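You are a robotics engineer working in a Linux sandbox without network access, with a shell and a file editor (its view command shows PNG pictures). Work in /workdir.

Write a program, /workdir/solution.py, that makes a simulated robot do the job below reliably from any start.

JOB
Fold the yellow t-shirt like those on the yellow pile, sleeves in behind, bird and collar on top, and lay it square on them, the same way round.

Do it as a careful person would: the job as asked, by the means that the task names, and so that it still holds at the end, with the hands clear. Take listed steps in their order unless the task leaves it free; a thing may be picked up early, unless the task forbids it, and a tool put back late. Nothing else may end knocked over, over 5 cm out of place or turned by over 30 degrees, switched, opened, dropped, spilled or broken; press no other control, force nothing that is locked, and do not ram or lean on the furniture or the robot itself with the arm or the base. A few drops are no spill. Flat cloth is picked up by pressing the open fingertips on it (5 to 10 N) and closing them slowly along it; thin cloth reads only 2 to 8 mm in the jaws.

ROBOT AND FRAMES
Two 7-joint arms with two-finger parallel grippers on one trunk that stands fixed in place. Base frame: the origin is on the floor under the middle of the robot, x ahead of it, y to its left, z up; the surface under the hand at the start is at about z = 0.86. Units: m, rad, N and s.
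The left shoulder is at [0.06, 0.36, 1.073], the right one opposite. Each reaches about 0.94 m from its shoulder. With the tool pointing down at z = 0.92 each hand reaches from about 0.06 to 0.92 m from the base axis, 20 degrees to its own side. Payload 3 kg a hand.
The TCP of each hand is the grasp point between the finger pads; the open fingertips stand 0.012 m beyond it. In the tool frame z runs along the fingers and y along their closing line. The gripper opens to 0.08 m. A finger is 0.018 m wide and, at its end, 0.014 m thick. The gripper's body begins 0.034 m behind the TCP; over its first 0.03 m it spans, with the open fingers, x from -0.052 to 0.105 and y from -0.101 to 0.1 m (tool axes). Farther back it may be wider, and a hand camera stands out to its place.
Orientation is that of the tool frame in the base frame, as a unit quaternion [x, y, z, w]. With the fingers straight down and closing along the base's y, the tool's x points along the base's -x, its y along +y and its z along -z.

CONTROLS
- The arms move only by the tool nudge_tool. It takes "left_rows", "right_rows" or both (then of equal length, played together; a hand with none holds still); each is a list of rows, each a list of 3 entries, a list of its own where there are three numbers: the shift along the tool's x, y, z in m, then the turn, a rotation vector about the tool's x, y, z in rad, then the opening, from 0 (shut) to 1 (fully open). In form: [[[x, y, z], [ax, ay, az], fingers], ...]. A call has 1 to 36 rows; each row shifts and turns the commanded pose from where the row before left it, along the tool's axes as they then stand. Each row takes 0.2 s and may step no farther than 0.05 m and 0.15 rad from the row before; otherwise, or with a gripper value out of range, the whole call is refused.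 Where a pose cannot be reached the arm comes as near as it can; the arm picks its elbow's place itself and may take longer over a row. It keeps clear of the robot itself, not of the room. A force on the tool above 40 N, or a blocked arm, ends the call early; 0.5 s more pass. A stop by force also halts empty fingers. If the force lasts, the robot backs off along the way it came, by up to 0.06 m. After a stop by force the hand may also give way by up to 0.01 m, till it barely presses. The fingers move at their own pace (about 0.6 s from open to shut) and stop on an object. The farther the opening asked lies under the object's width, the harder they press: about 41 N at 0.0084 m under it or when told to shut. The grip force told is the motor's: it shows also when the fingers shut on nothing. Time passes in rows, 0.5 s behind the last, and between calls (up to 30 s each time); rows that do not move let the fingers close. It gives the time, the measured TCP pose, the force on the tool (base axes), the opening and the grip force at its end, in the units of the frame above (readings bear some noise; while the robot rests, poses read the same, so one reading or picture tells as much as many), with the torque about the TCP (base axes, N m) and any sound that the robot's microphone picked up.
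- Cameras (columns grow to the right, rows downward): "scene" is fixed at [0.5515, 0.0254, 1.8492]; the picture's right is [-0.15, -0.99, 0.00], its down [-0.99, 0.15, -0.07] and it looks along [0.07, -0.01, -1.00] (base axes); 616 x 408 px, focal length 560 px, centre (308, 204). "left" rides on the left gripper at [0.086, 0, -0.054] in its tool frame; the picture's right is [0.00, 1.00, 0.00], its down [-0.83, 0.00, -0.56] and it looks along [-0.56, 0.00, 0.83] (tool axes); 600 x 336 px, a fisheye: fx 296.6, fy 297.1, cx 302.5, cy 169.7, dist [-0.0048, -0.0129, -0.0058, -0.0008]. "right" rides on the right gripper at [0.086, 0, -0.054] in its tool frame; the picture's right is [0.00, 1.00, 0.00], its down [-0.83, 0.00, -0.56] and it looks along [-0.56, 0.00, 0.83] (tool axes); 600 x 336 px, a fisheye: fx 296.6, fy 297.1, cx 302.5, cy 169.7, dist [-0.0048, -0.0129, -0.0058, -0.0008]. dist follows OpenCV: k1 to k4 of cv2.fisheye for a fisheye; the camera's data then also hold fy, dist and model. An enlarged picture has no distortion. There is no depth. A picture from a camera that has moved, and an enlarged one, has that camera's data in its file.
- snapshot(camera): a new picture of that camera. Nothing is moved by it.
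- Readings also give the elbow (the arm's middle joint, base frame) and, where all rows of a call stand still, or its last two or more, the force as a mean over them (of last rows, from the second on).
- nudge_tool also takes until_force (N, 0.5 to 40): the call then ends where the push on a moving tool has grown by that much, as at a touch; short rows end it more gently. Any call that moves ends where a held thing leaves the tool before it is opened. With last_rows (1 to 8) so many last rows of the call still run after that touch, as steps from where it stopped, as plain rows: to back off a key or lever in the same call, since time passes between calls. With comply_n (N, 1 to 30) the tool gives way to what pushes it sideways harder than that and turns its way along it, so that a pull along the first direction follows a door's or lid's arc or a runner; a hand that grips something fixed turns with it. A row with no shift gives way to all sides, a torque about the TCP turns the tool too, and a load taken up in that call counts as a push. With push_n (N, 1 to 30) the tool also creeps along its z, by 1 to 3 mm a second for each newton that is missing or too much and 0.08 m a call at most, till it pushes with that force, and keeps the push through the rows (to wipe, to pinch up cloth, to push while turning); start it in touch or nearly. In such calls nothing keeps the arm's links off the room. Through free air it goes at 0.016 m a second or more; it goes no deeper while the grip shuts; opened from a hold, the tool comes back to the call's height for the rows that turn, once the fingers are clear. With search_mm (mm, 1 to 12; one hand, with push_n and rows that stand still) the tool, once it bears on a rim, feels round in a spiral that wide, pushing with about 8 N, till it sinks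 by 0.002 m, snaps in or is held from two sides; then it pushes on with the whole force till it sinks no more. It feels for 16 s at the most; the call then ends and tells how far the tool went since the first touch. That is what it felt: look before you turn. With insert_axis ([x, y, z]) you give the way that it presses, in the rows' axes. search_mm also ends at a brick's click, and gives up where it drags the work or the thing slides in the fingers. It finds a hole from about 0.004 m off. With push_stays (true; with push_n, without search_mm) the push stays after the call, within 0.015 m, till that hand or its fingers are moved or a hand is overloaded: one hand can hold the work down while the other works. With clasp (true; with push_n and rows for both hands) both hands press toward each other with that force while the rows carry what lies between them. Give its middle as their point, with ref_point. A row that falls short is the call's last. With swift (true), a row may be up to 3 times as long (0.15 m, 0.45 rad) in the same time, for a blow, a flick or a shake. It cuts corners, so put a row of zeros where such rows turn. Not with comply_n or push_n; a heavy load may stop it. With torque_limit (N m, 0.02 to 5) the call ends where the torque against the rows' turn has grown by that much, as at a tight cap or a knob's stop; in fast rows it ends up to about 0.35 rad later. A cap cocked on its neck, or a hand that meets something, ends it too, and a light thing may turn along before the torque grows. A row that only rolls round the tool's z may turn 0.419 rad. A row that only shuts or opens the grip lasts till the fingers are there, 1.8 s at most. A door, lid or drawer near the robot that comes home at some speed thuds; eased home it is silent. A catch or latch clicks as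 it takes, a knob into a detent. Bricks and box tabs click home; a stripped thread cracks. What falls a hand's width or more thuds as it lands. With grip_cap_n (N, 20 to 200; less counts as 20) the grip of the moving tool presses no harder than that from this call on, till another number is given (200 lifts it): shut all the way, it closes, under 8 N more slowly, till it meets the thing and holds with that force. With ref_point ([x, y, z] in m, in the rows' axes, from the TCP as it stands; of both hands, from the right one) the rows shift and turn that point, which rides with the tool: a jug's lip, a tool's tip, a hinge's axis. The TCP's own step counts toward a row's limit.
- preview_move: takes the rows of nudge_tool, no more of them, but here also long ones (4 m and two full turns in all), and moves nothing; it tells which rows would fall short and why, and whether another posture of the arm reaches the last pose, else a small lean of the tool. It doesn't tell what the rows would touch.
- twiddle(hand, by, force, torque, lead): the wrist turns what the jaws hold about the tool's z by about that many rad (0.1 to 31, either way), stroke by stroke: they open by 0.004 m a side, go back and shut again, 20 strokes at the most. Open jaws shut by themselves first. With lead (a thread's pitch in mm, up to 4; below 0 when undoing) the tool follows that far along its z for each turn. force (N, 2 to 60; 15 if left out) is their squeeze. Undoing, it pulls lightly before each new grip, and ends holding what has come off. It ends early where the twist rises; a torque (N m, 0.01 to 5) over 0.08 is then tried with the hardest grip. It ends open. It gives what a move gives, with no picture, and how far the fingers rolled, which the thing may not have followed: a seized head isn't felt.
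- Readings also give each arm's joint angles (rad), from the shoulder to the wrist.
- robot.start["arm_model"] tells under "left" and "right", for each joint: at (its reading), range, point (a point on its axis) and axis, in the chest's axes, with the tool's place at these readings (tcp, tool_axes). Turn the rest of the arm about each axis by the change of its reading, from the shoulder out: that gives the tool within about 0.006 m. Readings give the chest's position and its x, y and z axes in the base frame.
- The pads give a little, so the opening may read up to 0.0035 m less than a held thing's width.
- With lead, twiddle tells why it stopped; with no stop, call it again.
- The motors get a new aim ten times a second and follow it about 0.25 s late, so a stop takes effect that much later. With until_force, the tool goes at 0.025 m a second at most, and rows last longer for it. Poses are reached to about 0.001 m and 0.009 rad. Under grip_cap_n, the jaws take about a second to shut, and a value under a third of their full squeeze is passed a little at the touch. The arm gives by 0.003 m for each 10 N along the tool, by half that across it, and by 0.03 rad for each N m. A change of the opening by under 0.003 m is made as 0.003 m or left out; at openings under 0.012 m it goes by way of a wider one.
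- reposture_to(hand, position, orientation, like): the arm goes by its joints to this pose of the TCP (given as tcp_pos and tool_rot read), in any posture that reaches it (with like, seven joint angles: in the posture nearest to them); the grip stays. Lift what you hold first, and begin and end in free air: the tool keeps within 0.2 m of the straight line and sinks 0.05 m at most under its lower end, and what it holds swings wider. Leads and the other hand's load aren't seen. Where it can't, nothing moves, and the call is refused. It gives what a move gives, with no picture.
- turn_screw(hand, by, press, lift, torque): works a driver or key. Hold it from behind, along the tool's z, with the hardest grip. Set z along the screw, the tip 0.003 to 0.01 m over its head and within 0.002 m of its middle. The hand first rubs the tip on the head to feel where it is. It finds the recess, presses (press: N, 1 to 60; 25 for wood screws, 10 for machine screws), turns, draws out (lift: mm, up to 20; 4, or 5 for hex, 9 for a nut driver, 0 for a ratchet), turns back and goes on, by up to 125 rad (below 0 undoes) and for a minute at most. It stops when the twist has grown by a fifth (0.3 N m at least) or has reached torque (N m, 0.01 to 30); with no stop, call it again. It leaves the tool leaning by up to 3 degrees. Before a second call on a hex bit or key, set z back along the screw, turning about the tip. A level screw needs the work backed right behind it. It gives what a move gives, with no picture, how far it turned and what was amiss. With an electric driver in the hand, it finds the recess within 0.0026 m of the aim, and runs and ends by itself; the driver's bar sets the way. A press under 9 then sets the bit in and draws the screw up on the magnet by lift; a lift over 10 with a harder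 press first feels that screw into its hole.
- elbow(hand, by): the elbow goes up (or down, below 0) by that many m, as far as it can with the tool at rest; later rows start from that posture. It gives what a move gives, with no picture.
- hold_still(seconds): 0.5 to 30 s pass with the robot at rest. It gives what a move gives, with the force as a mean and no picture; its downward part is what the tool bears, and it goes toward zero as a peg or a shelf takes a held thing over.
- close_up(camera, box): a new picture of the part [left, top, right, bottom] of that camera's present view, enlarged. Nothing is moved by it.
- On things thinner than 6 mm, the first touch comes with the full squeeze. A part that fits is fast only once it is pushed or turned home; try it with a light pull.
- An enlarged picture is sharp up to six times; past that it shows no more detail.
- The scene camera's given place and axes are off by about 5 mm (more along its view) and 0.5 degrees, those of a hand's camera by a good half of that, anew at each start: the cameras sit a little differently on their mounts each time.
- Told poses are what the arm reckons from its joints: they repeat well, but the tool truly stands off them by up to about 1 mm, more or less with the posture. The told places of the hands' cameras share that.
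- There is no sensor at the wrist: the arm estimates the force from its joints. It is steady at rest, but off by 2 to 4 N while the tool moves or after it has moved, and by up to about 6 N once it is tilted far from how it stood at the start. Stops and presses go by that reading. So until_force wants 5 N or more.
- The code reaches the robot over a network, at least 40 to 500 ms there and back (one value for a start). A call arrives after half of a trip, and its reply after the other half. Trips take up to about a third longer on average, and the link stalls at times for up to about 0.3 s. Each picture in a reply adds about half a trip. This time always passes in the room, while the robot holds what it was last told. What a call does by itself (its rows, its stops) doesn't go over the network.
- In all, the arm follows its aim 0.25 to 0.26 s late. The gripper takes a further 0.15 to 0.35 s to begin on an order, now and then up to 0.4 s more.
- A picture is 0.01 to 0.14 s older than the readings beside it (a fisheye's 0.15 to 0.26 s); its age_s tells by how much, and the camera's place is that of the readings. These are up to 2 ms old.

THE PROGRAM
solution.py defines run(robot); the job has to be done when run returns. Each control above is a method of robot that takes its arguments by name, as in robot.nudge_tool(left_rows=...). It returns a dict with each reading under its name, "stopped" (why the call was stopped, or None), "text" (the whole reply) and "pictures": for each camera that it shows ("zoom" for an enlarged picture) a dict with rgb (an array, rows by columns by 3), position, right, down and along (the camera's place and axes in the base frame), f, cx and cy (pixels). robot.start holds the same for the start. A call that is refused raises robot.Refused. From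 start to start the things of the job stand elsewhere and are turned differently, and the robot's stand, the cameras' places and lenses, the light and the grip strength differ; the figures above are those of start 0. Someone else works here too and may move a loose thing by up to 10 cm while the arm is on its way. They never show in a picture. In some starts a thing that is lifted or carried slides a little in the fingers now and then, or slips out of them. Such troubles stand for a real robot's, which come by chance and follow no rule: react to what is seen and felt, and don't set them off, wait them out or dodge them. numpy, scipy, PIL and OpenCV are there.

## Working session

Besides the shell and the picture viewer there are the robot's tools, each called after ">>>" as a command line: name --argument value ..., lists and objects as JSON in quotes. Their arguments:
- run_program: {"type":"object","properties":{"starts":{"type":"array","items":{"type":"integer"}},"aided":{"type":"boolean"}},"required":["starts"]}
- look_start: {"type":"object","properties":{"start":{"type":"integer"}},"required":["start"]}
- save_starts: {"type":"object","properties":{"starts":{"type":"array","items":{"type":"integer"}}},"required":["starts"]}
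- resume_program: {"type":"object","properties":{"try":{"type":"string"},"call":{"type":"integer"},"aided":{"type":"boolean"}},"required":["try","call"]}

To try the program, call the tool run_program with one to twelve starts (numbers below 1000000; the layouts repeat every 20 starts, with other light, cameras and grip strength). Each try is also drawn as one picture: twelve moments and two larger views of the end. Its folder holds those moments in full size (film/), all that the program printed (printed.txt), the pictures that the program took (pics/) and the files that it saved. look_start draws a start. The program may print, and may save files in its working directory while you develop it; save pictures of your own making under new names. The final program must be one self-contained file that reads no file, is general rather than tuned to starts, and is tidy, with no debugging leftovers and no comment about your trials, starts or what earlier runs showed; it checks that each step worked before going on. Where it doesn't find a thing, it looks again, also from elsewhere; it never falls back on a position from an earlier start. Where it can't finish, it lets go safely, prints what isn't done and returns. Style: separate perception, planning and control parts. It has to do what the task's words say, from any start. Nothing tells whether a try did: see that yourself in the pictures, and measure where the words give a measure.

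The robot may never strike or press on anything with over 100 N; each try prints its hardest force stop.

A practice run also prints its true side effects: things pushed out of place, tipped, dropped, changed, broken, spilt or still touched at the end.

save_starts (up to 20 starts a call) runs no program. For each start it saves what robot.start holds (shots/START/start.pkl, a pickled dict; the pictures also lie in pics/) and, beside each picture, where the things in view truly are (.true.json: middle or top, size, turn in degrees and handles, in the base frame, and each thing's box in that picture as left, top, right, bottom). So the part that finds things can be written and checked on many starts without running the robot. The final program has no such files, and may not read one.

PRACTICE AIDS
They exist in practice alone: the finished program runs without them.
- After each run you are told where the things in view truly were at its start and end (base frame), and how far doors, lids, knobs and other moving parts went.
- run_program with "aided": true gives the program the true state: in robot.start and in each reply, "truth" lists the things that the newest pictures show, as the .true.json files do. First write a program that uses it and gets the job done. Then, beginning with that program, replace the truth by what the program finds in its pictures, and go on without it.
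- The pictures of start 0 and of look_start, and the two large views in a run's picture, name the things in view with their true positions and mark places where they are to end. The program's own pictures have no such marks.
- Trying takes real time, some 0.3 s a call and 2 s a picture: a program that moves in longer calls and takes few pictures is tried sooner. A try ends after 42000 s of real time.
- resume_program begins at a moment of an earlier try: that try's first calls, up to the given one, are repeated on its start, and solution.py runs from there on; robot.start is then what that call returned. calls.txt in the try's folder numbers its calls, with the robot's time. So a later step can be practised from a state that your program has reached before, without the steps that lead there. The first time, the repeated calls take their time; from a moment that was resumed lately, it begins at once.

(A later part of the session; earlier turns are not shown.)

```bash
                failures = 0
            except Trouble as trouble:
                print("Trying again:", trouble)
                failures += 1
                self.let_go()
        raise Trouble("the folds did not come right")

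    def inspect(self):
        self.stand_back()
        z = self.pile.top + 0.015
        self.arms.travel("left", look_pose("left", np.append(self.pile.frame.origin, z), 0.28, tilt=0.42))
        patches = self.view("left", z).patches()
        if not patches:
            raise Trouble("the folded shirt is not to be seen")
        found = faults(min(patches, key=lambda patch: distance(patch.centre, self.pile.frame.origin)), self.pile)
        if found:
            raise Trouble("the shirt lies on the pile, but " + " and ".join(found))


def run(robot):
    folder = Folder(robot)
    try:
        folder.survey()
        folder.fold_and_stack()
        folder.inspect()
        print("Done: the shirt lies folded on the pile.")
    except Trouble as trouble:
        print("Not done:", trouble)
        try:
            folder.let_go()
        except Trouble as more:
            print("The hands could not be drawn clear:", more)
E
cat > dev/wrap.py <<'E'


# ======== development wrapper
import time as _time, traceback as _tb, re as _re
_log = None
_count = {}
DRY = False
PEEK = True
def note(*things):
    with np.printoptions(precision=4, suppress=True, legacy='1.25'):
        print('##', _re.sub(r'(\d\.\d{4})\d+', r'\1', ' '.join(str(t) for t in things)), file=_log, flush=True)
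class _Proxy:
    def __init__(s, r): s._r = r; s.start = r.start; s.Refused = r.Refused; s.t0 = _time.time(); s.n = 0
    def __getattr__(s, name):
        f = getattr(s._r, name)
        def g(**kw):
            try: l = f(**kw)
            except s.Refused as e:
                note('REFUSED', name, kw.get('hand'), kw.get('position'), e); raise
            s.n += 1
            extra = {k: (len(v) if k.endswith('rows') else v) for k, v in kw.items() if k not in ('position', 'orientation', 'like') and (k != 'right_rows' or 'left_rows' not in kw)}
            line = '%d %s %s real=%.0f' % (s.n, name, extra, _time.time() - s.t0)
            move = name not in ('snapshot', 'close_up')
            if 'left_tcp_pos' in l and move:
                line += ' t=%.1f ' % l['t'] + ' '.join('%s %s Fz%.1f w%.4f' % (h[0], np.round(l[h + '_tcp_pos'], 4).tolist(), l[h + '_wrist_force'][2], l[h + '_gripper_width']) for h in HANDS)
            print(line, file=_log)
            for ln in l['text'].split('\n'):
                if not ln.startswith(('t:', 'left_', 'right_', 'chest', 'left joints allow', 'right joints allow', 'pictures')) and move: print('    NOTE', ln[:300], file=_log)
            if 'left_joint angles' in l and move: print('    Q', l['left_joint angles'], l['right_joint angles'], file=_log)
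            if l.get('truth') and not move:
                for t in l['truth']:
                    if t['name'] == 'yellow t-shirt': print('    TRUTH', {k: t[k] for k in ('corners', 'own_corners', 'neck', 'top_z', 'centre')}, file=_log)
            _log.flush()
            return l
        return g
def _save(p, name):
    _count[name] = _count.get(name, 0) + 1
    cv2.imwrite('p%d_%s.jpg' % (_count[name], name), np.ascontiguousarray(p['rgb'][..., ::-1]), [1, 92])
def _after(owner, name, hook):
    space = owner if isinstance(owner, dict) else None
    old = space[name] if space else getattr(owner, name)
    def new(*a, **k):
        r = old(*a, **k); hook(r, *a); return r
    if space: space[name] = new
    else: setattr(owner, name, new)
def _shot(self, hand, name): _save(self.robot.snapshot(camera=hand)['pictures'][hand], name)
def _sides(self):
    a, c = self.arms, self.pile.frame.origin
    try:
        for hand, sg, dy in (('left', 1, 0.17), ('right', -1, -0.19)):
            pose = (np.array([c[0], c[1] + dy, 1.05]), tilted(tool_down(-sg * np.pi / 2), sg * np.pi / 2, 0.45))
            a.travel(hand, pose); a.shift({hand: [0, 0, -0.08]}); _shot(self, hand, 'side_' + hand); a.shift({hand: [0, 0.04 * sg, 0.1]})
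        self.stand_back()
    except Trouble as e: note('sides', e)
def _hooks():
    G = globals()
    _after(G, 'calibrate', lambda r, s, h: note('calib', len(s), *r))
    _after(Folder, 'measure_pile', lambda r, f, *a: note('pile', f.pile.frame, f.pile.length, f.pile.width, f.pile.top, f.pile.bird_centre, f.pile.bird_area))
    _after(Folder, 'survey', lambda r, f: note('pattern', f.pattern.outline[:, 0].max(), f.pattern.sleeve_reach, f.pattern.bird_centre, f.pattern.bird_area))
    _after(Folder, 'look', lambda r, f: note('look', r.frame, [[round(1000 * r.edge(sd, s)) for s in (0.02, 0.1, 0.18, 0.25, 0.31)] for sd in (1, -1)]))
    _after(TopView, 'mismatch', lambda r, *a: note('mismatch', r))
    _after(Pile, 'placed_by', lambda r, p, v: note('placed_by', r and (p.frame.local(r.frame.origin), wrap(r.frame.angle - p.frame.angle), p.shift_to(r))))
    _after(Folder, 'pinch', lambda r, f, *a: note('pinched', '%.1f/%.1f' % tuple(1000 * f.arms.width(h) for h in HANDS)))
    _after(G, 'waist_pinch', lambda r, sh, *a: note('strip', Slab.measure(sh.outline, sh.frame.angle), r))
    _after(G, 'faults', lambda r, pk, pile: note('end', r, pile.frame.local(pk.outline).min(0), pile.frame.local(pk.outline).max(0), pk.bird and pile.frame.local(pk.bird.centre)))
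    if PEEK and not DRY:
        old = Folder.inspect
        def inspect(self):
            try: old(self)
            finally: _sides(self)
        Folder.inspect = inspect
def _dry(robot):
    """Plays the whole job 3 cm above the cloth."""
    f = Folder(robot); f.survey(); shirt = f.look(); f.table += 0.03; f.pile.top += 0.02
    Arms.press = lambda s: None; Folder.check_grip = lambda s, l: None
    wj = Arms.work_jaws; Arms.work_jaws = lambda s, o, **k: wj(s, o[-1:])
    mm = TopView.mismatch; TopView.mismatch = lambda s, o: 0.0
    Pile.placed_by = lambda s, v: None
    def step(name, fn):
        try: fn(); note('dry ok', name)
        except Trouble as e:
            print(name, e); note('dry FAIL', name, e); f.let_go()
        f.stand_back()
    shirt = replace(shirt, frame=Frame(shirt.frame.origin + DRY, shirt.frame.angle))
    side = leading_side(shirt)
    end = turning_fold(shirt, f.pile, f.table, SIDE_OPENING).drape[-1]
    step('op1', lambda: f.fold_side(shirt, [1, -1], SIDE_OPENING))
    fr = Frame(end.at(-0.012).centre + [0, DRY[1] / 2], end.angle + (0 if side == 1 else np.pi)).moved(-END_INSET - end.span / 2, -side * half_width(f.pile))
    o = f.pattern.outline.copy(); o[:, 1] = o[:, 1].clip(-0.07, 0.07)
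    shirt = Shirt(f.pattern, fr, fr.world(o))
    step('op2', lambda: f.fold_side(shirt, [-side], SIDE_OPENING))
    step('op1b', lambda: f.fold_side(shirt, [side], SIDE_OPENING))
    step('op3', lambda: f.stack(shirt, WAIST_OPENING))
_real_run = run
def run(robot):
    global _log
    _log = open('log.txt', 'w')
    _c = [t for t in robot.start.get('truth', []) if t['name'] == 'yellow t-shirt']
    _n = min(_STARTS, key=lambda n: np.linalg.norm(np.array(_STARTS[n]) - np.r_[robot.start['left_tcp_pos'], robot.start['right_tcp_pos']]))
    globals().update(_VARIANTS.get('all', {})); globals().update(_VARIANTS.get(_n, {})); note('variant', _n, _VARIANTS.get(_n), robot.start['left_tcp_pos'])
    _hooks()
    try: (_dry if DRY else _real_run)(_Proxy(robot))
    except Exception:
        _tb.print_exc(file=_log); print(_tb.format_exc()[-300:])
    _log.close()
E
cat > dev/t2.py <<'E'
import sys,glob,time; sys.path.insert(0,'dev')
from main import *
from strips import load
for d in sorted(glob.glob('runs/009_start*'))+['runs/006_start8','runs/007_start3']:
    R=sorted(glob.glob(d+'/pics/*_right.png')); Lf=sorted(glob.glob(d+'/pics/*_left.png'))
    t=time.time()
    p=max(TopView(load(R[1][:-4]),0.865).patches(),key=lambda p:p.area); pat=Pattern.measure(p)
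    v=TopView(load(Lf[3][:-4]),0.904); pile=Pile.from_views(min(TopView(v.picture,0.892).patches(),key=lambda p:p.area),v.birds()[0],0.904)
    out=[d[5:],'%.0f %.0f'%(pat.bird_area*1e6,pile.bird_area*1e6),np.round(pile.bird_centre,3)]
    for f in R[1:]:
        pic=load(f[:-4])
        if pic['position'][2]>1.3:
            ps=[p for p in TopView(pic,0.865).patches() if p.area>0.04]
            if ps:
                sh=Shirt.locate(pat,ps[0]); out.append(('%.2f'%(ps[0].bird.area/pat.bird_area) if ps[0].bird else None, sh and (round(sh.frame.angle,3),[is_folded(sh,s,pile) for s in (1,-1)])))
    for f in Lf[1:]+R[1:]:
        pic=load(f[:-4])
        if 1.08<pic['position'][2]<1.16 and pic['position'][0]>0.62 and pic['position'][1]>0.05:
            r=pile.placed_by(TopView(pic,0.904,False)); out.append(r and round(pile.shift_to(r),3))
    print(*out,'%.1fs'%(time.time()-t))
E
python dev/t2.py 2>&1 | sed 's/np.float64//g'
```

```text
009_start0 939 1555 [-0.033  0.006] ('1.00', ((-0.168), [False, False])) ('0.99', ((-0.867), [True, False])) ('1.07', ((-0.844), [True, False])) ('1.15', None) None None None None None None None None None 0.005 3.0s
009_start1 1231 1653 [-0.034  0.007] ('1.00', ((-3.122), [False, False])) ('0.95', ((1.031), [False, True])) ('1.01', ((1.014), [True, True])) 0.006 0.005 0.004 0.005 0.005 0.006 0.005 0.007 0.006 3.0s
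009_start12 1715 1875 [-0.035  0.006] ('1.00', ((-2.996), [False, False])) ('0.98', ((1.021), [False, True])) ('1.02', ((1.017), [True, True])) ('0.86', None) 0.005 None 1.8s
009_start17 1241 1665 [-0.034  0.006] ('1.00', ((-2.955), [False, False])) ('1.00', ((1.03), [False, True])) ('1.04', ((1.048), [True, True])) 1.2s
009_start4 1240 1680 [-0.034  0.006] ('1.00', ((-0.064), [False, False])) ('0.97', ((-0.861), [True, False])) ('0.96', ((-0.829), [True, True])) 0.009 0.006 1.8s
009_start5 897 1764 [-0.035  0.007] ('1.00', ((0.037), [False, False])) ('1.15', ((-0.85), [True, False])) ('1.15', ((-0.802), [True, True])) 0.006 0.008 1.7s
009_start7 1507 1704 [-0.035  0.006] ('1.00', ((-0.145), [False, False])) ('1.01', ((-0.854), [True, False])) ('0.80', ((-0.854), [True, True])) 0.007 0.007 1.7s
009_start8 998 1741 [-0.035  0.006] ('1.00', ((2.977), [False, False])) ('1.00', ((1.042), [False, True])) ('1.06', ((1.026), [True, True])) 0.009 1.7s
006_start8 1003 1739 [-0.035  0.006] ('1.00', ((2.975), [False, False])) ('1.03', ((1.051), [False, True])) ('0.32', None) 1.1s
007_start3 1277 1738 [-0.034  0.007] ('1.00', ((0.057), [False, False])) ('0.92', ((-0.84), [True, False])) ('1.29', ((-0.823), [True, True])) 0.004 0.003 1.8s
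```

```bash
cd /workdir && ls dev runs && cat dev/main.py
```

```text
dev:
build.sh
col.py
crop.py
e1.py
e2.py
e3.py
ends.py
fake.py
lib0.py
lib1.py
main.py
main_v1.py
mont.py
starts.py
strips.py
summ.py
t1.py
t2.py
variants.py
wrap.py
wrap_v1.py

runs:
002_start8
003_start0
004_start1
004_start3
004_start5
004_start8
005_start0
005_start1
005_start3
005_start7
005_start8
006_start1
006_start10
006_start17
006_start3
006_start5
006_start8
007_start0
007_start1
007_start10
007_start12
007_start17
007_start2
007_start3
007_start4
007_start5
007_start6
007_start7
007_start8
008_start0
008_start1
008_start12
008_start17
008_start3
008_start4
008_start5
008_start6
008_start7
008_start8
009_start0
009_start1
009_start12
009_start17
009_start4
009_start5
009_start7
009_start8
"""Fold the flat yellow t-shirt like those on the pile and lay it square on them.

The shirt stays face up. Each of its three folds is made the same way: both hands pinch the
line of the crease, lift it, and drape the cloth so that the part beyond the crease ends up
underneath. The two sides are folded on the table, and the lower half on the pile itself.
"""
from dataclasses import dataclass, fields, replace

import cv2
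import numpy as np
from scipy import ndimage, optimize
from scipy.spatial import cKDTree
from scipy.spatial.transform import Rotation

HANDS = ("left", "right")
UP = np.array([0.0, 0.0, 1.0])


class Trouble(Exception):
    """A step did not work."""


def unit(angle):
    return np.array([np.cos(angle), np.sin(angle)])


def heading(vector):
    return float(np.arctan2(vector[1], vector[0]))


def wrap(angle):
    return (angle + np.pi) % (2 * np.pi) - np.pi


def distance(a, b):
    return float(np.linalg.norm(np.subtract(a, b)))


@dataclass(frozen=True)
class Frame:
    """A frame on the table: s runs along `angle`, t to the left of it."""
    origin: np.ndarray
    angle: float

    @property
    def axes(self):
        return np.array([unit(self.angle), unit(self.angle + np.pi / 2)])

    def world(self, st):
        return self.origin + np.asarray(st) @ self.axes

    def local(self, xy):
        return (np.asarray(xy) - self.origin) @ self.axes.T

    def moved(self, s, t, turn=0.0):
        return Frame(self.world([s, t]), self.angle + turn)


# ---------------------------------------------------------------- perception

CELL = 0.001
MAP_X = np.arange(0.28, 1.0, CELL)
MAP_Y = np.arange(-0.75, 0.75, CELL)
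CAMERA_AXES = ("right", "down", "along")
MOUNT_SPREAD = np.array([0.003, 0.003, 0.006, 0.005, 0.005, 0.005, 0.01])   # shift, turn, lens scale


def project(picture, points):
    """Fisheye columns and rows of base-frame points; far outside the picture where out of view."""
    ray = np.asarray(points, float) - picture["position"]
    x, y, z = (ray @ np.asarray(picture[axis]) for axis in CAMERA_AXES)
    radius = np.hypot(x, y) + 1e-9
    angle = np.arctan2(radius, z)
    spread = angle * np.polyval([*picture["dist"][::-1], 1.0], angle ** 2)
    spread = np.where(angle < 1.0, spread, 10.0) / radius
    return picture["cx"] + picture["f"] * spread * x, picture["cy"] + picture["fy"] * spread * y


def corrected(picture, error):
    """The picture with its camera's data put right by a mount error."""
    axes = np.array([picture[axis] for axis in CAMERA_AXES])
    turned = Rotation.from_rotvec(error[3:6]).as_matrix().T @ axes
    return {**picture, **dict(zip(CAMERA_AXES, turned)), "position": picture["position"] + error[:3] @ axes,
            "f": picture["f"] * (1 + error[6]), "fy": picture["fy"] * (1 + error[6])}


def calibrate(sightings, height_spread):
    """A camera's mount error from (view, map place) sightings of one mark.

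    Also gives the mark's position and the worst miss in pixels.
    """
    marks = [np.append(place, view.z) for view, place in sightings]

    def misses(p):
        return np.concatenate([np.subtract(project(corrected(view.picture, p[:7] * MOUNT_SPREAD), p[7:]),
                                           project(view.picture, mark))
                               for (view, _), mark in zip(sightings, marks)])

    best = optimize.least_squares(lambda p: np.r_[misses(p) / 0.4, p[:7], (p[9] - marks[0][2]) / height_spread],
                                  np.r_[np.zeros(7), marks[0]]).x
    return best[:7] * MOUNT_SPREAD, best[7:], np.abs(misses(best)).max()


def clear_pixels(picture, jaws_open):
    """The pixels of a hand camera's picture that its own fingers leave free."""
    clear = np.ones(picture["rgb"].shape[:2], np.uint8)
    inner = 88 if jaws_open else 0
    finger = np.array([[inner, 58], [175, 58], [250, 175], [inner, 175]])
    for side in (1, -1):
        cv2.fillPoly(clear, [np.int32(finger * [side, 1] + [picture["cx"], picture["cy"]])], 0)
    return clear


@dataclass
class Blob:
    """A connected region on the table, as seen from above."""
    outline: np.ndarray
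    centre: np.ndarray
    area: float
    whole: bool
    bird: "Blob | None" = None


class TopView:
    """A picture redrawn as a map of the level plane at height z, sorted into cloth and print."""

    def __init__(self, picture, z, jaws_open=True):
        self.picture, self.z = picture, z
        x, y = np.meshgrid(MAP_X, MAP_Y, indexing="ij")
        u, v = (c.astype(np.float32) for c in project(picture, np.stack([x, y, np.full_like(x, z)], -1)))
        self.seen = cv2.remap(clear_pixels(picture, jaws_open), u, v, cv2.INTER_NEAREST) > 0
        smooth = cv2.GaussianBlur(picture["rgb"].astype(np.float32), (0, 0), 0.8) + 1.0
        red, green, blue = np.moveaxis(cv2.remap(smooth, u, v, cv2.INTER_LINEAR, borderValue=(1, 1, 1)), -1, 0)
        warm = self.seen & (green > 0.6 * red) & (green < 0.99 * red) & (green > 25)
        paleness = blue / green
        wood = warm & (paleness > 0.55) & (paleness < 0.85)
        limit = (np.median(paleness[wood]) if wood.any() else 0.7) - 0.14
        self.yellow = warm & (paleness < limit)
        self.cloth = self.solid(self.yellow, 7)
        self.ink = self.solid(self.cloth & (paleness > 0.95) & (blue > 0.8 * red), 3)

    @staticmethod
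    def solid(mask, size):
        disc = cv2.getStructuringElement(cv2.MORPH_ELLIPSE, (size, size))
        closed = cv2.morphologyEx(mask.astype(np.uint8), cv2.MORPH_CLOSE, disc)
        return cv2.morphologyEx(ndimage.binary_fill_holes(closed).astype(np.uint8), cv2.MORPH_OPEN, disc) > 0

    def blobs(self, mask, least_area):
        corner = np.array([MAP_X[0], MAP_Y[0]])
        hidden = ~ndimage.binary_erosion(self.seen, iterations=3)
        count, labels, stats, centres = cv2.connectedComponentsWithStats(mask.astype(np.uint8))
        for label in range(1, count):
            area = stats[label, cv2.CC_STAT_AREA] * CELL ** 2
            if area >= least_area:
                cells = labels == label
                contours = cv2.findContours(cells.astype(np.uint8), cv2.RETR_EXTERNAL, cv2.CHAIN_APPROX_NONE)[0]
                yield cells, Blob(corner + CELL * max(contours, key=len)[:, 0, ::-1], corner + CELL * centres[label][::-1],
                                  area, not (cells & hidden).any())

    def birds(self, within=True):
        """The printed birds, the largest first."""
        return sorted((blob for _, blob in self.blobs(self.ink & within, 3e-4)), key=lambda blob: -blob.area)

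    def patches(self):
        """The pieces of yellow cloth, each with its bird if that shows."""
        return [replace(blob, bird=next(iter(self.birds(cells)), None)) for cells, blob in self.blobs(self.cloth, 0.008)]

    def mismatch(self, outline):
        """The share of the view on both sides of an outline that is not as the outline has it."""
        inside = np.zeros(self.seen.shape, np.uint8)
        cv2.fillPoly(inside, [np.int32((outline - [MAP_X[0], MAP_Y[0]]) / CELL)[:, ::-1]], 1)
        depth = CELL * (cv2.distanceTransform(inside, cv2.DIST_L2, 3) + cv2.distanceTransform(1 - inside, cv2.DIST_L2, 3))
        band = self.seen & (depth > 0.007) & (depth < 0.03)
        return float((self.cloth != inside)[band].mean()) if band.any() else 1.0


def fit_frame(parts, pivot, pivot_at):
    """The frame that lays model points on the outlines paired with them; points with no match are ignored.

    The search starts from all headings that put the model point `pivot` at the place `pivot_at`.
    """
    trees = [(points, cKDTree(outline)) for points, outline in parts]

    def posed(p):
        return Frame(pivot_at + p[:2], p[2]).moved(*-pivot)

    def cost(p):
        frame = posed(p)
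        return sum(np.minimum(np.hypot(tree.query(frame.world(points))[0], 0.002), 0.01).sum() for points, tree in trees)

    start = min((np.array([0, 0, angle]) for angle in np.radians(np.arange(-180, 180, 3))), key=cost)
    simplex = start + np.vstack([np.zeros(3), np.diag([0.004, 0.004, 0.03])])
    return posed(optimize.minimize(cost, start, method="Nelder-Mead", options={"initial_simplex": simplex, "xatol": 2e-4}).x)


def fit_edge(along, across):
    """Robust straight line across = slope * along + offset."""
    start = [0.0, np.median(across)]
    return optimize.least_squares(lambda p: p[0] * along + p[1] - across, start, loss="soft_l1", f_scale=0.002).x


@dataclass
class Pattern:
    """The spread-out shirt in its own frame: s from the hem to the collar, t from its middle."""
    outline: np.ndarray
    bird: np.ndarray
    bird_centre: np.ndarray
    bird_area: float

    @classmethod
    def measure(cls, patch):
        """The pattern of a patch; None unless that is as symmetric as a spread-out shirt."""
        points, tree = patch.outline[::4], cKDTree(patch.outline)

        def lopsidedness(p):
            frame = Frame(patch.centre, p[0]).moved(0, p[1])
            return tree.query(frame.world(frame.local(points) * [1, -1]))[0].mean()

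        angles = heading(patch.bird.centre - patch.centre) + np.radians(np.arange(-40, 41))
        best = min(angles, key=lambda angle: lopsidedness([angle, 0]))
        fit = optimize.minimize(lopsidedness, [best, 0], method="Nelder-Mead",
                                options={"initial_simplex": [[best, 0], [best + 0.01, 0], [best, 0.002]], "xatol": 2e-4})
        if fit.fun > 0.004:
            return None
        frame = Frame(patch.centre, fit.x[0]).moved(0, fit.x[1])
        s, t = frame.local(patch.outline).T
        frame = frame.moved(np.median(s[(s < 0) & (np.abs(t) < 0.08)]), 0)
        return cls(frame.local(patch.outline), frame.local(patch.bird.outline), frame.local(patch.bird.centre), patch.bird.area)

    @property
    def sleeve_reach(self):
        return np.abs(self.outline[:, 1]).max()

    def shoulder(self, t):
        """How far from the hem the top edge is at t."""
        return self.outline[np.abs(self.outline[:, 1] - t) < 0.003, 0].max()


@dataclass
class Shirt:
    """The shirt as it lies now."""
    pattern: Pattern
    frame: Frame
    outline: np.ndarray

    @classmethod
    def locate(cls, pattern, patch):
        """The shirt in a patch; None unless its front lies flat and face up from hem to collar."""
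        if patch.bird is None or patch.bird.area < 0.7 * pattern.bird_area:
            return None
        frame = fit_frame([(pattern.outline[::6], patch.outline), (pattern.bird[::3], patch.bird.outline)],
                          pattern.bird_centre, patch.bird.centre)
        ends = pattern.outline[np.abs(pattern.outline[:, 1]) < 0.045]
        gaps = cKDTree(patch.outline).query(frame.world(ends))[0]
        return cls(pattern, frame, patch.outline) if np.percentile(gaps, 90) < 0.015 else None

    def edge(self, side, s):
        """How far from the middle the cloth reaches on one side (1 left, -1 right) at s."""
        points = self.frame.local(self.outline)
        return (side * points[np.abs(points[:, 0] - s) < 0.004, 1]).max(initial=0.0)


@dataclass
class Slab:
    """A roughly rectangular patch: a frame in its middle with s toward the collar, and its size."""
    frame: Frame
    length: float
    width: float

    @classmethod
    def measure(cls, outline, angle):
        """The rectangle of an outline whose s axis is near `angle`."""
        centre, _, turn = cv2.minAreaRect(np.float32(outline))
        frame = Frame(np.array(centre), angle + wrap(4 * (np.radians(turn) - angle)) / 4)
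        for _ in range(2):
            s, t = frame.local(outline).T
            middle = (s > 0.7 * s.min()) & (s < 0.7 * s.max())
            left, right = (fit_edge(s[middle & (side * t > 0)], t[middle & (side * t > 0)]) for side in (1, -1))
            frame = frame.moved(0, (left[1] + right[1]) / 2, (left[0] + right[0]) / 2)
        width = left[1] - right[1]
        s, t = frame.local(outline).T
        low = np.median(s[(s < 0) & (np.abs(t) < 0.35 * width)])
        high = np.percentile(s[(s > 0) & (np.abs(t) < 0.45 * width)], 90)
        return cls(frame.moved((low + high) / 2, 0), high - low, width)

    @property
    def corners(self):
        return self.frame.world(np.array([[1, 1], [1, -1], [-1, -1], [-1, 1]]) * [self.length / 2, self.width / 2])


@dataclass
class Pile(Slab):
    """The pile: its rectangle, the height of its top, and its bird in its frame."""
    top: float
    bird: np.ndarray
    bird_centre: np.ndarray
    bird_area: float

    @classmethod
    def from_views(cls, patch, bird, top):
        """From its patch as mapped at the height of its edges, and its bird as mapped at its top."""
        slab = Slab.measure(patch.outline, heading(patch.centre - bird.centre))
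        frame = slab.frame
        return cls(frame, slab.length, slab.width, top, frame.local(bird.outline), frame.local(bird.centre), bird.area)

    def placed_by(self, view):
        """The pile where a view's nearest whole bird says it is; None if no such bird shows."""
        expected = self.frame.world(self.bird_centre)
        birds = [bird for bird in view.birds()
                 if bird.whole and 0.6 < bird.area / self.bird_area < 1.6 and distance(bird.centre, expected) < 0.16]
        if not birds:
            return None
        bird = min(birds, key=lambda bird: distance(bird.centre, expected))
        return replace(self, frame=fit_frame([(self.bird[::2], bird.outline)], self.bird_centre, bird.centre))

    def shift_to(self, other):
        return np.linalg.norm(other.corners - self.corners, axis=1).max()


def faults(packet, pile):
    """What is not neat about the folded shirt that lies on the pile."""
    s, t = pile.frame.local(packet.outline).T
    beyond = np.array([s.max(), -s.min(), t.max(), -t.min()]) - np.repeat([pile.length, pile.width], 2) / 2
    found = []
    if np.abs(beyond).max() > 0.025:
        found.append("its edges are off the pile's")
    if max(abs(beyond[0] + beyond[1]), abs(beyond[2] + beyond[3])) > 0.025:
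        found.append("its size is not the pile's")
    if packet.bird is None or distance(pile.frame.local(packet.bird.centre), pile.bird_centre) > 0.03:
        found.append("its bird is not where the pile's is")
    return found


# ------------------------------------------------------------------ planning
< truncated lines 407-569 >
...hang + 0.025, lean=0.4)
    lift = [start.blend(over, 0.05).at(z=start.z + hang + 0.04), start.blend(over, 0.2).at(z=over.z), over]
    drape = [end.at(-reach * (1 - np.sin(swing)), z=pile.top + 0.022 + (hang - 0.035) * np.cos(swing),
                    lean=np.interp(swing, [np.pi / 4, np.pi / 2], [over.lean, end.lean]), pitch=min(PITCH, 0.8 * swing))
             for swing in np.linspace(0, np.pi / 2, 7)]
    return Fold(start, lift, drape)


# ------------------------------------------------------------------- control

JAW = 0.08                  # full opening
PRESS_N = 8
POSTURE = {"left": [0.5, 0.6, 0.0, 1.7, 0.0, 1.0, -0.8],        # the right elbow stays out to its side,
           "right": [-0.5, 1.15, 1.3, 1.4, -1.1, 1.3, -1.2]}    # which leaves room for the left hand
TABLE_Z = 0.86
SIDE_OPENING, WAIST_OPENING = 0.035, 0.052      # of the jaws before a pinch
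TWO_LAYERS, FOUR_LAYERS = 0.002, 0.0044         # least readings of a good pinch


class Arms:
    """Moves the hands along base-frame poses."""

    def __init__(self, robot):
        self.robot, self.reading = robot, robot.start
        self.opening = JAW

    def pose(self, hand):
        return np.array(self.reading[f"{hand}_tcp_pos"]), Rotation.from_quat(self.reading[f"{hand}_tool_rot"])

    def width(self, hand):
        return self.reading[f"{hand}_gripper_width"]

    def command(self, control, **arguments):
        try:
            self.reading = getattr(self.robot, control)(**arguments)
        except self.robot.Refused as refusal:
            raise Trouble(f"a move was refused ({refusal})") from refusal
        if self.reading["stopped"]:
            raise Trouble(self.reading["stopped"])

    def travel(self, hand, pose):
        """Through free air to a pose, arriving in the arm's working posture."""
        self.command("reposture_to", hand=hand, position=pose[0].tolist(), orientation=pose[1].as_quat().tolist(),
                     like=POSTURE[hand])

    def rows(self, hand, track):
        position, rotation = self.pose(hand)
        rows = []
        for next_position, next_rotation in track:
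            rows.append([rotation.inv().apply(next_position - position).tolist(),
                         (rotation.inv() * next_rotation).as_rotvec().tolist(), self.opening / JAW])
            position, rotation = next_position, next_rotation
        return rows

    def play(self, tracks):
        """One row for each pose of the hands' tracks."""
        rows = {hand: self.rows(hand, track) for hand, track in tracks.items()}
        for first in range(0, max(map(len, rows.values())), 36):
            self.command("nudge_tool", **{f"{hand}_rows": part[first:first + 36] for hand, part in rows.items()})
        for hand, track in tracks.items():
            if distance(self.pose(hand)[0], track[-1][0]) > 0.012:
                raise Trouble(f"the {hand} hand fell short")

    @staticmethod
    def sampled(poses_at, step):
        """The hands' tracks along poses_at(0..1), in steps no longer than given."""
        count = 1
        while True:
            poses = [poses_at(share) for share in np.linspace(0, 1, count + 1)]
            worst = max(max(distance(a[hand][0], b[hand][0]) / step, (a[hand][1].inv() * b[hand][1]).magnitude() / 0.11)
                        for a, b in zip(poses, poses[1:]) for hand in a)
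            if worst <= 1:
                return {hand: [pose[hand] for pose in poses[1:]] for hand in poses[0]}
            count = int(np.ceil(count * worst))

    def shift(self, shifts, step=0.03):
        """Hands straight by so much, without turning."""
        starts = {hand: self.pose(hand) for hand in shifts}
        self.play(self.sampled(lambda share: {hand: (position + share * np.asarray(shifts[hand]), rotation)
                                              for hand, (position, rotation) in starts.items()}, step))

    def follow(self, holds, step):
        """Both hands from the first hold, where they are, through the others."""
        legs = [self.sampled(lambda share: {hand: start.blend(end, share).pose(hand) for hand in HANDS}, step)
                for start, end in zip(holds, holds[1:])]
        self.play({hand: [pose for leg in legs for pose in leg[hand]] for hand in HANDS})

    def work_jaws(self, openings, **options):
        rows = [[[0, 0, 0], [0, 0, 0], float(opening) / JAW] for opening in openings]
        self.opening = float(openings[-1])
        self.command("nudge_tool", left_rows=rows, right_rows=rows, **options)

    def press(self):
        """Both hands down till they bear on what is under them."""
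        for _ in range(4):
            self.work_jaws([self.opening] * 8, push_n=PRESS_N)
            if all(self.reading[f"{hand}_wrist_force"][2] > 0.65 * PRESS_N for hand in HANDS):
                return
        raise Trouble("the fingertips found nothing to press on")


class Folder:
    """The job, step by step."""

    def __init__(self, robot):
        self.robot, self.arms = robot, Arms(robot)
        self.mounts = {hand: np.zeros(7) for hand in HANDS}
        self.table = TABLE_Z
        self.pattern = self.pile = None
        self.shirt_at = np.array([0.62, SHOULDER["right"][1] / 2])

    # Looking

    def view(self, hand, z):
        picture = self.robot.snapshot(camera=hand)["pictures"][hand]
        return TopView(corrected(picture, self.mounts[hand]), z, self.arms.opening == JAW)

    def search(self, hand, near, z, height, fits, name):
        """The nearest whole patch that fits, looking from one place after another."""
        places = [near + offset for offset in ([0, 0], [0, 0], [0, 0.15], [0, -0.15], [-0.1, 0], [0.1, 0])]
        for index, place in enumerate(places):
            self.arms.travel(hand, look_pose(hand, np.append(place, z), height))
            patches = sorted(filter(fits, self.view(hand, z).patches()), key=lambda patch: distance(patch.centre, near))
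            if patches and patches[0].whole:
                return patches[0]
            if patches and index == 0:
                places[1] = patches[0].centre
        raise Trouble(f"{name} is not to be seen")

    def find_shirt_patch(self):
        patch = self.search("right", self.shirt_at, self.table + 0.005, 0.48, lambda patch: patch.area > 0.04, "the shirt")
        self.shirt_at = patch.centre
        return patch

    def find_pile_patch(self, near, z):
        return self.search("left", near, z, 0.34, lambda patch: patch.bird and patch.area < 0.05, "the pile")

    def survey_mark(self, hand, find, z, height_spread):
        """Calibrate a hand's camera on the bird that `find` gives, and return that bird's position."""
        for _ in range(3):
            mark, sightings = np.append(find(), z), []
            for pose in survey_poses(hand, mark):
                self.arms.travel(hand, pose)
                view = self.view(hand, z)
                sightings += [(view, bird.centre) for bird in view.birds() if distance(bird.centre, mark[:2]) < 0.04][:1]
            if len(sightings) >= 3:
                error, mark, miss = calibrate(sightings, height_spread)
                if miss < 2.0:
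                    self.mounts[hand] = error
                    break
        return mark

    def measure_pile(self, near, top):
        patch = self.find_pile_patch(near, top)
        self.arms.travel("left", look_pose("left", np.append(patch.centre, top), 0.28, tilt=0.42))
        view = self.view("left", top)
        edges = TopView(view.picture, top - 0.012).patches()
        if not edges or not view.birds():
            raise Trouble("the pile could not be measured")
        self.pile = Pile.from_views(min(edges, key=lambda edge: distance(edge.centre, patch.centre)),
                                    min(view.birds(), key=lambda bird: distance(bird.centre, patch.bird.centre)), top)

    def survey(self):
        self.arms.work_jaws([JAW])
        pile_near = np.array([0.6, SHOULDER["left"][1] - 0.06])
        mark = self.survey_mark("left", lambda: self.find_pile_patch(pile_near, self.table + 0.04).bird.centre,
                                self.table + 0.04, 0.03)
        self.measure_pile(mark[:2], mark[2])
        self.survey_mark("right", lambda: (lambda patch: (patch.bird or patch).centre)(self.find_shirt_patch()),
                         self.table + 0.005, 0.003)
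        for _ in range(3):
            patch = self.find_shirt_patch()
            self.pattern = patch.bird and Pattern.measure(patch)
            if self.pattern:
                return
        raise Trouble("the shirt does not lie spread out and face up")

    def stand_back(self):
        """The hands open and up to their lookouts, the one farther from its own first."""
        poses = {"left": look_pose("left", np.append(self.pile.frame.origin, self.pile.top), 0.34),
                 "right": look_pose("right", np.append(self.shirt_at, self.table + 0.005), 0.48)}
        for hand in sorted(HANDS, key=lambda hand: -distance(self.arms.pose(hand)[0][:2], poses[hand][0][:2])):
            self.arms.travel(hand, poses[hand])
        self.arms.work_jaws([JAW])

    def look(self):
        """The shirt as it lies now; the pile is measured anew if it has been moved."""
        self.stand_back()
        seen = self.pile.placed_by(self.view("left", self.pile.top))
        if seen is None or self.pile.shift_to(seen) > 0.012:
            self.measure_pile(self.pile.frame.origin, self.pile.top)
        for _ in range(2):
            shirt = Shirt.locate(self.pattern, self.find_shirt_patch())
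            if shirt:
                return shirt
        raise Trouble("the shirt's front no longer lies flat")

    # Handling

    def pinch(self, hold, opening, least, shirt):
        """Pinch up the cloth at a hold and raise it a little; returns the raised hold."""
        arms = self.arms
        apart = hold.at(z=hold.z + 0.15, span=max(hold.span, 0.28))
        for hand in reversed(HANDS):
            arms.travel(hand, apart.pose(hand))
        arms.opening = opening
        hover, raised = hold.at(z=hold.z + 0.035), hold.at(z=hold.z + 0.04)
        arms.follow([apart, hold.at(z=hold.z + 0.08), hover], 0.035)
        if max(self.view(hand, hold.z).mismatch(shirt.outline) for hand in HANDS) > 0.15:
            raise Trouble("the shirt has been moved")
        arms.follow([hover, hold.at(z=hold.z + 0.008)], 0.02)
        arms.press()
        arms.work_jaws(np.linspace(opening, 0, 6), push_n=PRESS_N)
        arms.shift({hand: raised.pose(hand)[0] - arms.pose(hand)[0] for hand in HANDS}, 0.015)
        self.check_grip(least)
        return raised

    def check_grip(self, least):
        for hand in HANDS:
            if self.arms.width(hand) < least:
                raise Trouble(f"the {hand} hand does not hold all of the cloth")

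    def drape(self, fold, opening):
        """From the top of the lift down, let go, and draw the fingers off the crease."""
        arms, end = self.arms, fold.drape[-1]
        self.check_grip(TWO_LAYERS / 2)
        arms.follow([fold.lift[-1], *fold.drape[:-2]], 0.024)
        arms.follow(fold.drape[-3:], 0.016)
        arms.work_jaws([opening])
        off = end.at(0.022 * np.sign(end.pitch), z=end.z + 0.025)
        arms.follow([end, off], 0.015)
        arms.follow([off, off.at(z=end.z + 0.13, span=max(end.span, 0.28), pitch=0.0)], 0.03)

    def let_go(self):
        """Set down whatever the hands hold, open them and lift them clear."""
        arms = self.arms
        if arms.opening == 0:
            drops = {}
            for hand in HANDS:
                position = arms.pose(hand)[0]
                floor = self.pile.top + 0.02 if distance(position[:2], self.pile.frame.origin) < 0.2 else self.table
                drops[hand] = min(0.0, floor + 0.028 - position[2]) * UP
            try:
                arms.shift(drops)
            finally:
                arms.work_jaws([SIDE_OPENING])
        arms.shift({hand: max(0.0, self.table + 0.17 - arms.pose(hand)[0][2]) * UP for hand in HANDS})

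    # The folds

    def fold_side(self, shirt, sides, opening):
        if len(sides) == 2:
            fold, step = turning_fold(shirt, self.pile, self.table, opening), 0.035
        else:
            fold, step = standing_fold(shirt, sides[0], self.pile, self.table, opening), 0.02
        raised = self.pinch(fold.pinch, opening, TWO_LAYERS, shirt)
        self.arms.follow([raised, *fold.lift], step)
        self.drape(fold, opening)

    def stack(self, shirt, opening):
        start, lower_length = waist_pinch(shirt, self.pile, self.table)
        raised = self.pinch(start, opening, FOUR_LAYERS, shirt)
        fold = stacking_fold(start, lower_length, self.pile, opening)
        self.arms.follow([raised, *fold.lift], 0.025)
        for _ in range(3):
            seen = [self.pile.placed_by(self.view(hand, self.pile.top)) for hand in HANDS]
            seen = [pile for pile in seen if pile]
            if not seen or min(self.pile.shift_to(pile) for pile in seen) < 0.015:
                break
            over, self.pile = fold.lift[-1], seen[0]
            fold = stacking_fold(start, lower_length, self.pile, opening)
            self.arms.follow([over, fold.lift[-1]], 0.025)
        self.drape(fold, opening)

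    def fold_and_stack(self):
        """Look, make whichever fold is due, and look again; a fold that fails is tried anew with wider jaws."""
        failures = 0
        for _ in range(9):
            shirt = self.look()
            sides = [side for side in (1, -1) if not is_folded(shirt, side, self.pile)]
            wider = 0.007 * min(failures, 2)
            try:
                if not sides:
                    return self.stack(shirt, WAIST_OPENING + wider)
                self.fold_side(shirt, sides, SIDE_OPENING + wider)
                failures = 0
            except Trouble as trouble:
                print("Trying again:", trouble)
                failures += 1
                self.let_go()
        raise Trouble("the folds did not come right")

    def inspect(self):
        self.stand_back()
        z = self.pile.top + 0.015
        self.arms.travel("left", look_pose("left", np.append(self.pile.frame.origin, z), 0.28, tilt=0.42))
        patches = self.view("left", z).patches()
        if not patches:
            raise Trouble("the folded shirt is not to be seen")
        found = faults(min(patches, key=lambda patch: distance(patch.centre, self.pile.frame.origin)), self.pile)
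        if found:
            raise Trouble("the shirt lies on the pile, but " + " and ".join(found))


def run(robot):
    folder = Folder(robot)
    try:
        folder.survey()
        folder.fold_and_stack()
        folder.inspect()
        print("Done: the shirt lies folded on the pile.")
    except Trouble as trouble:
        print("Not done:", trouble)
        try:
            folder.let_go()
        except Trouble as more:
            print("The hands could not be drawn clear:", more)
```

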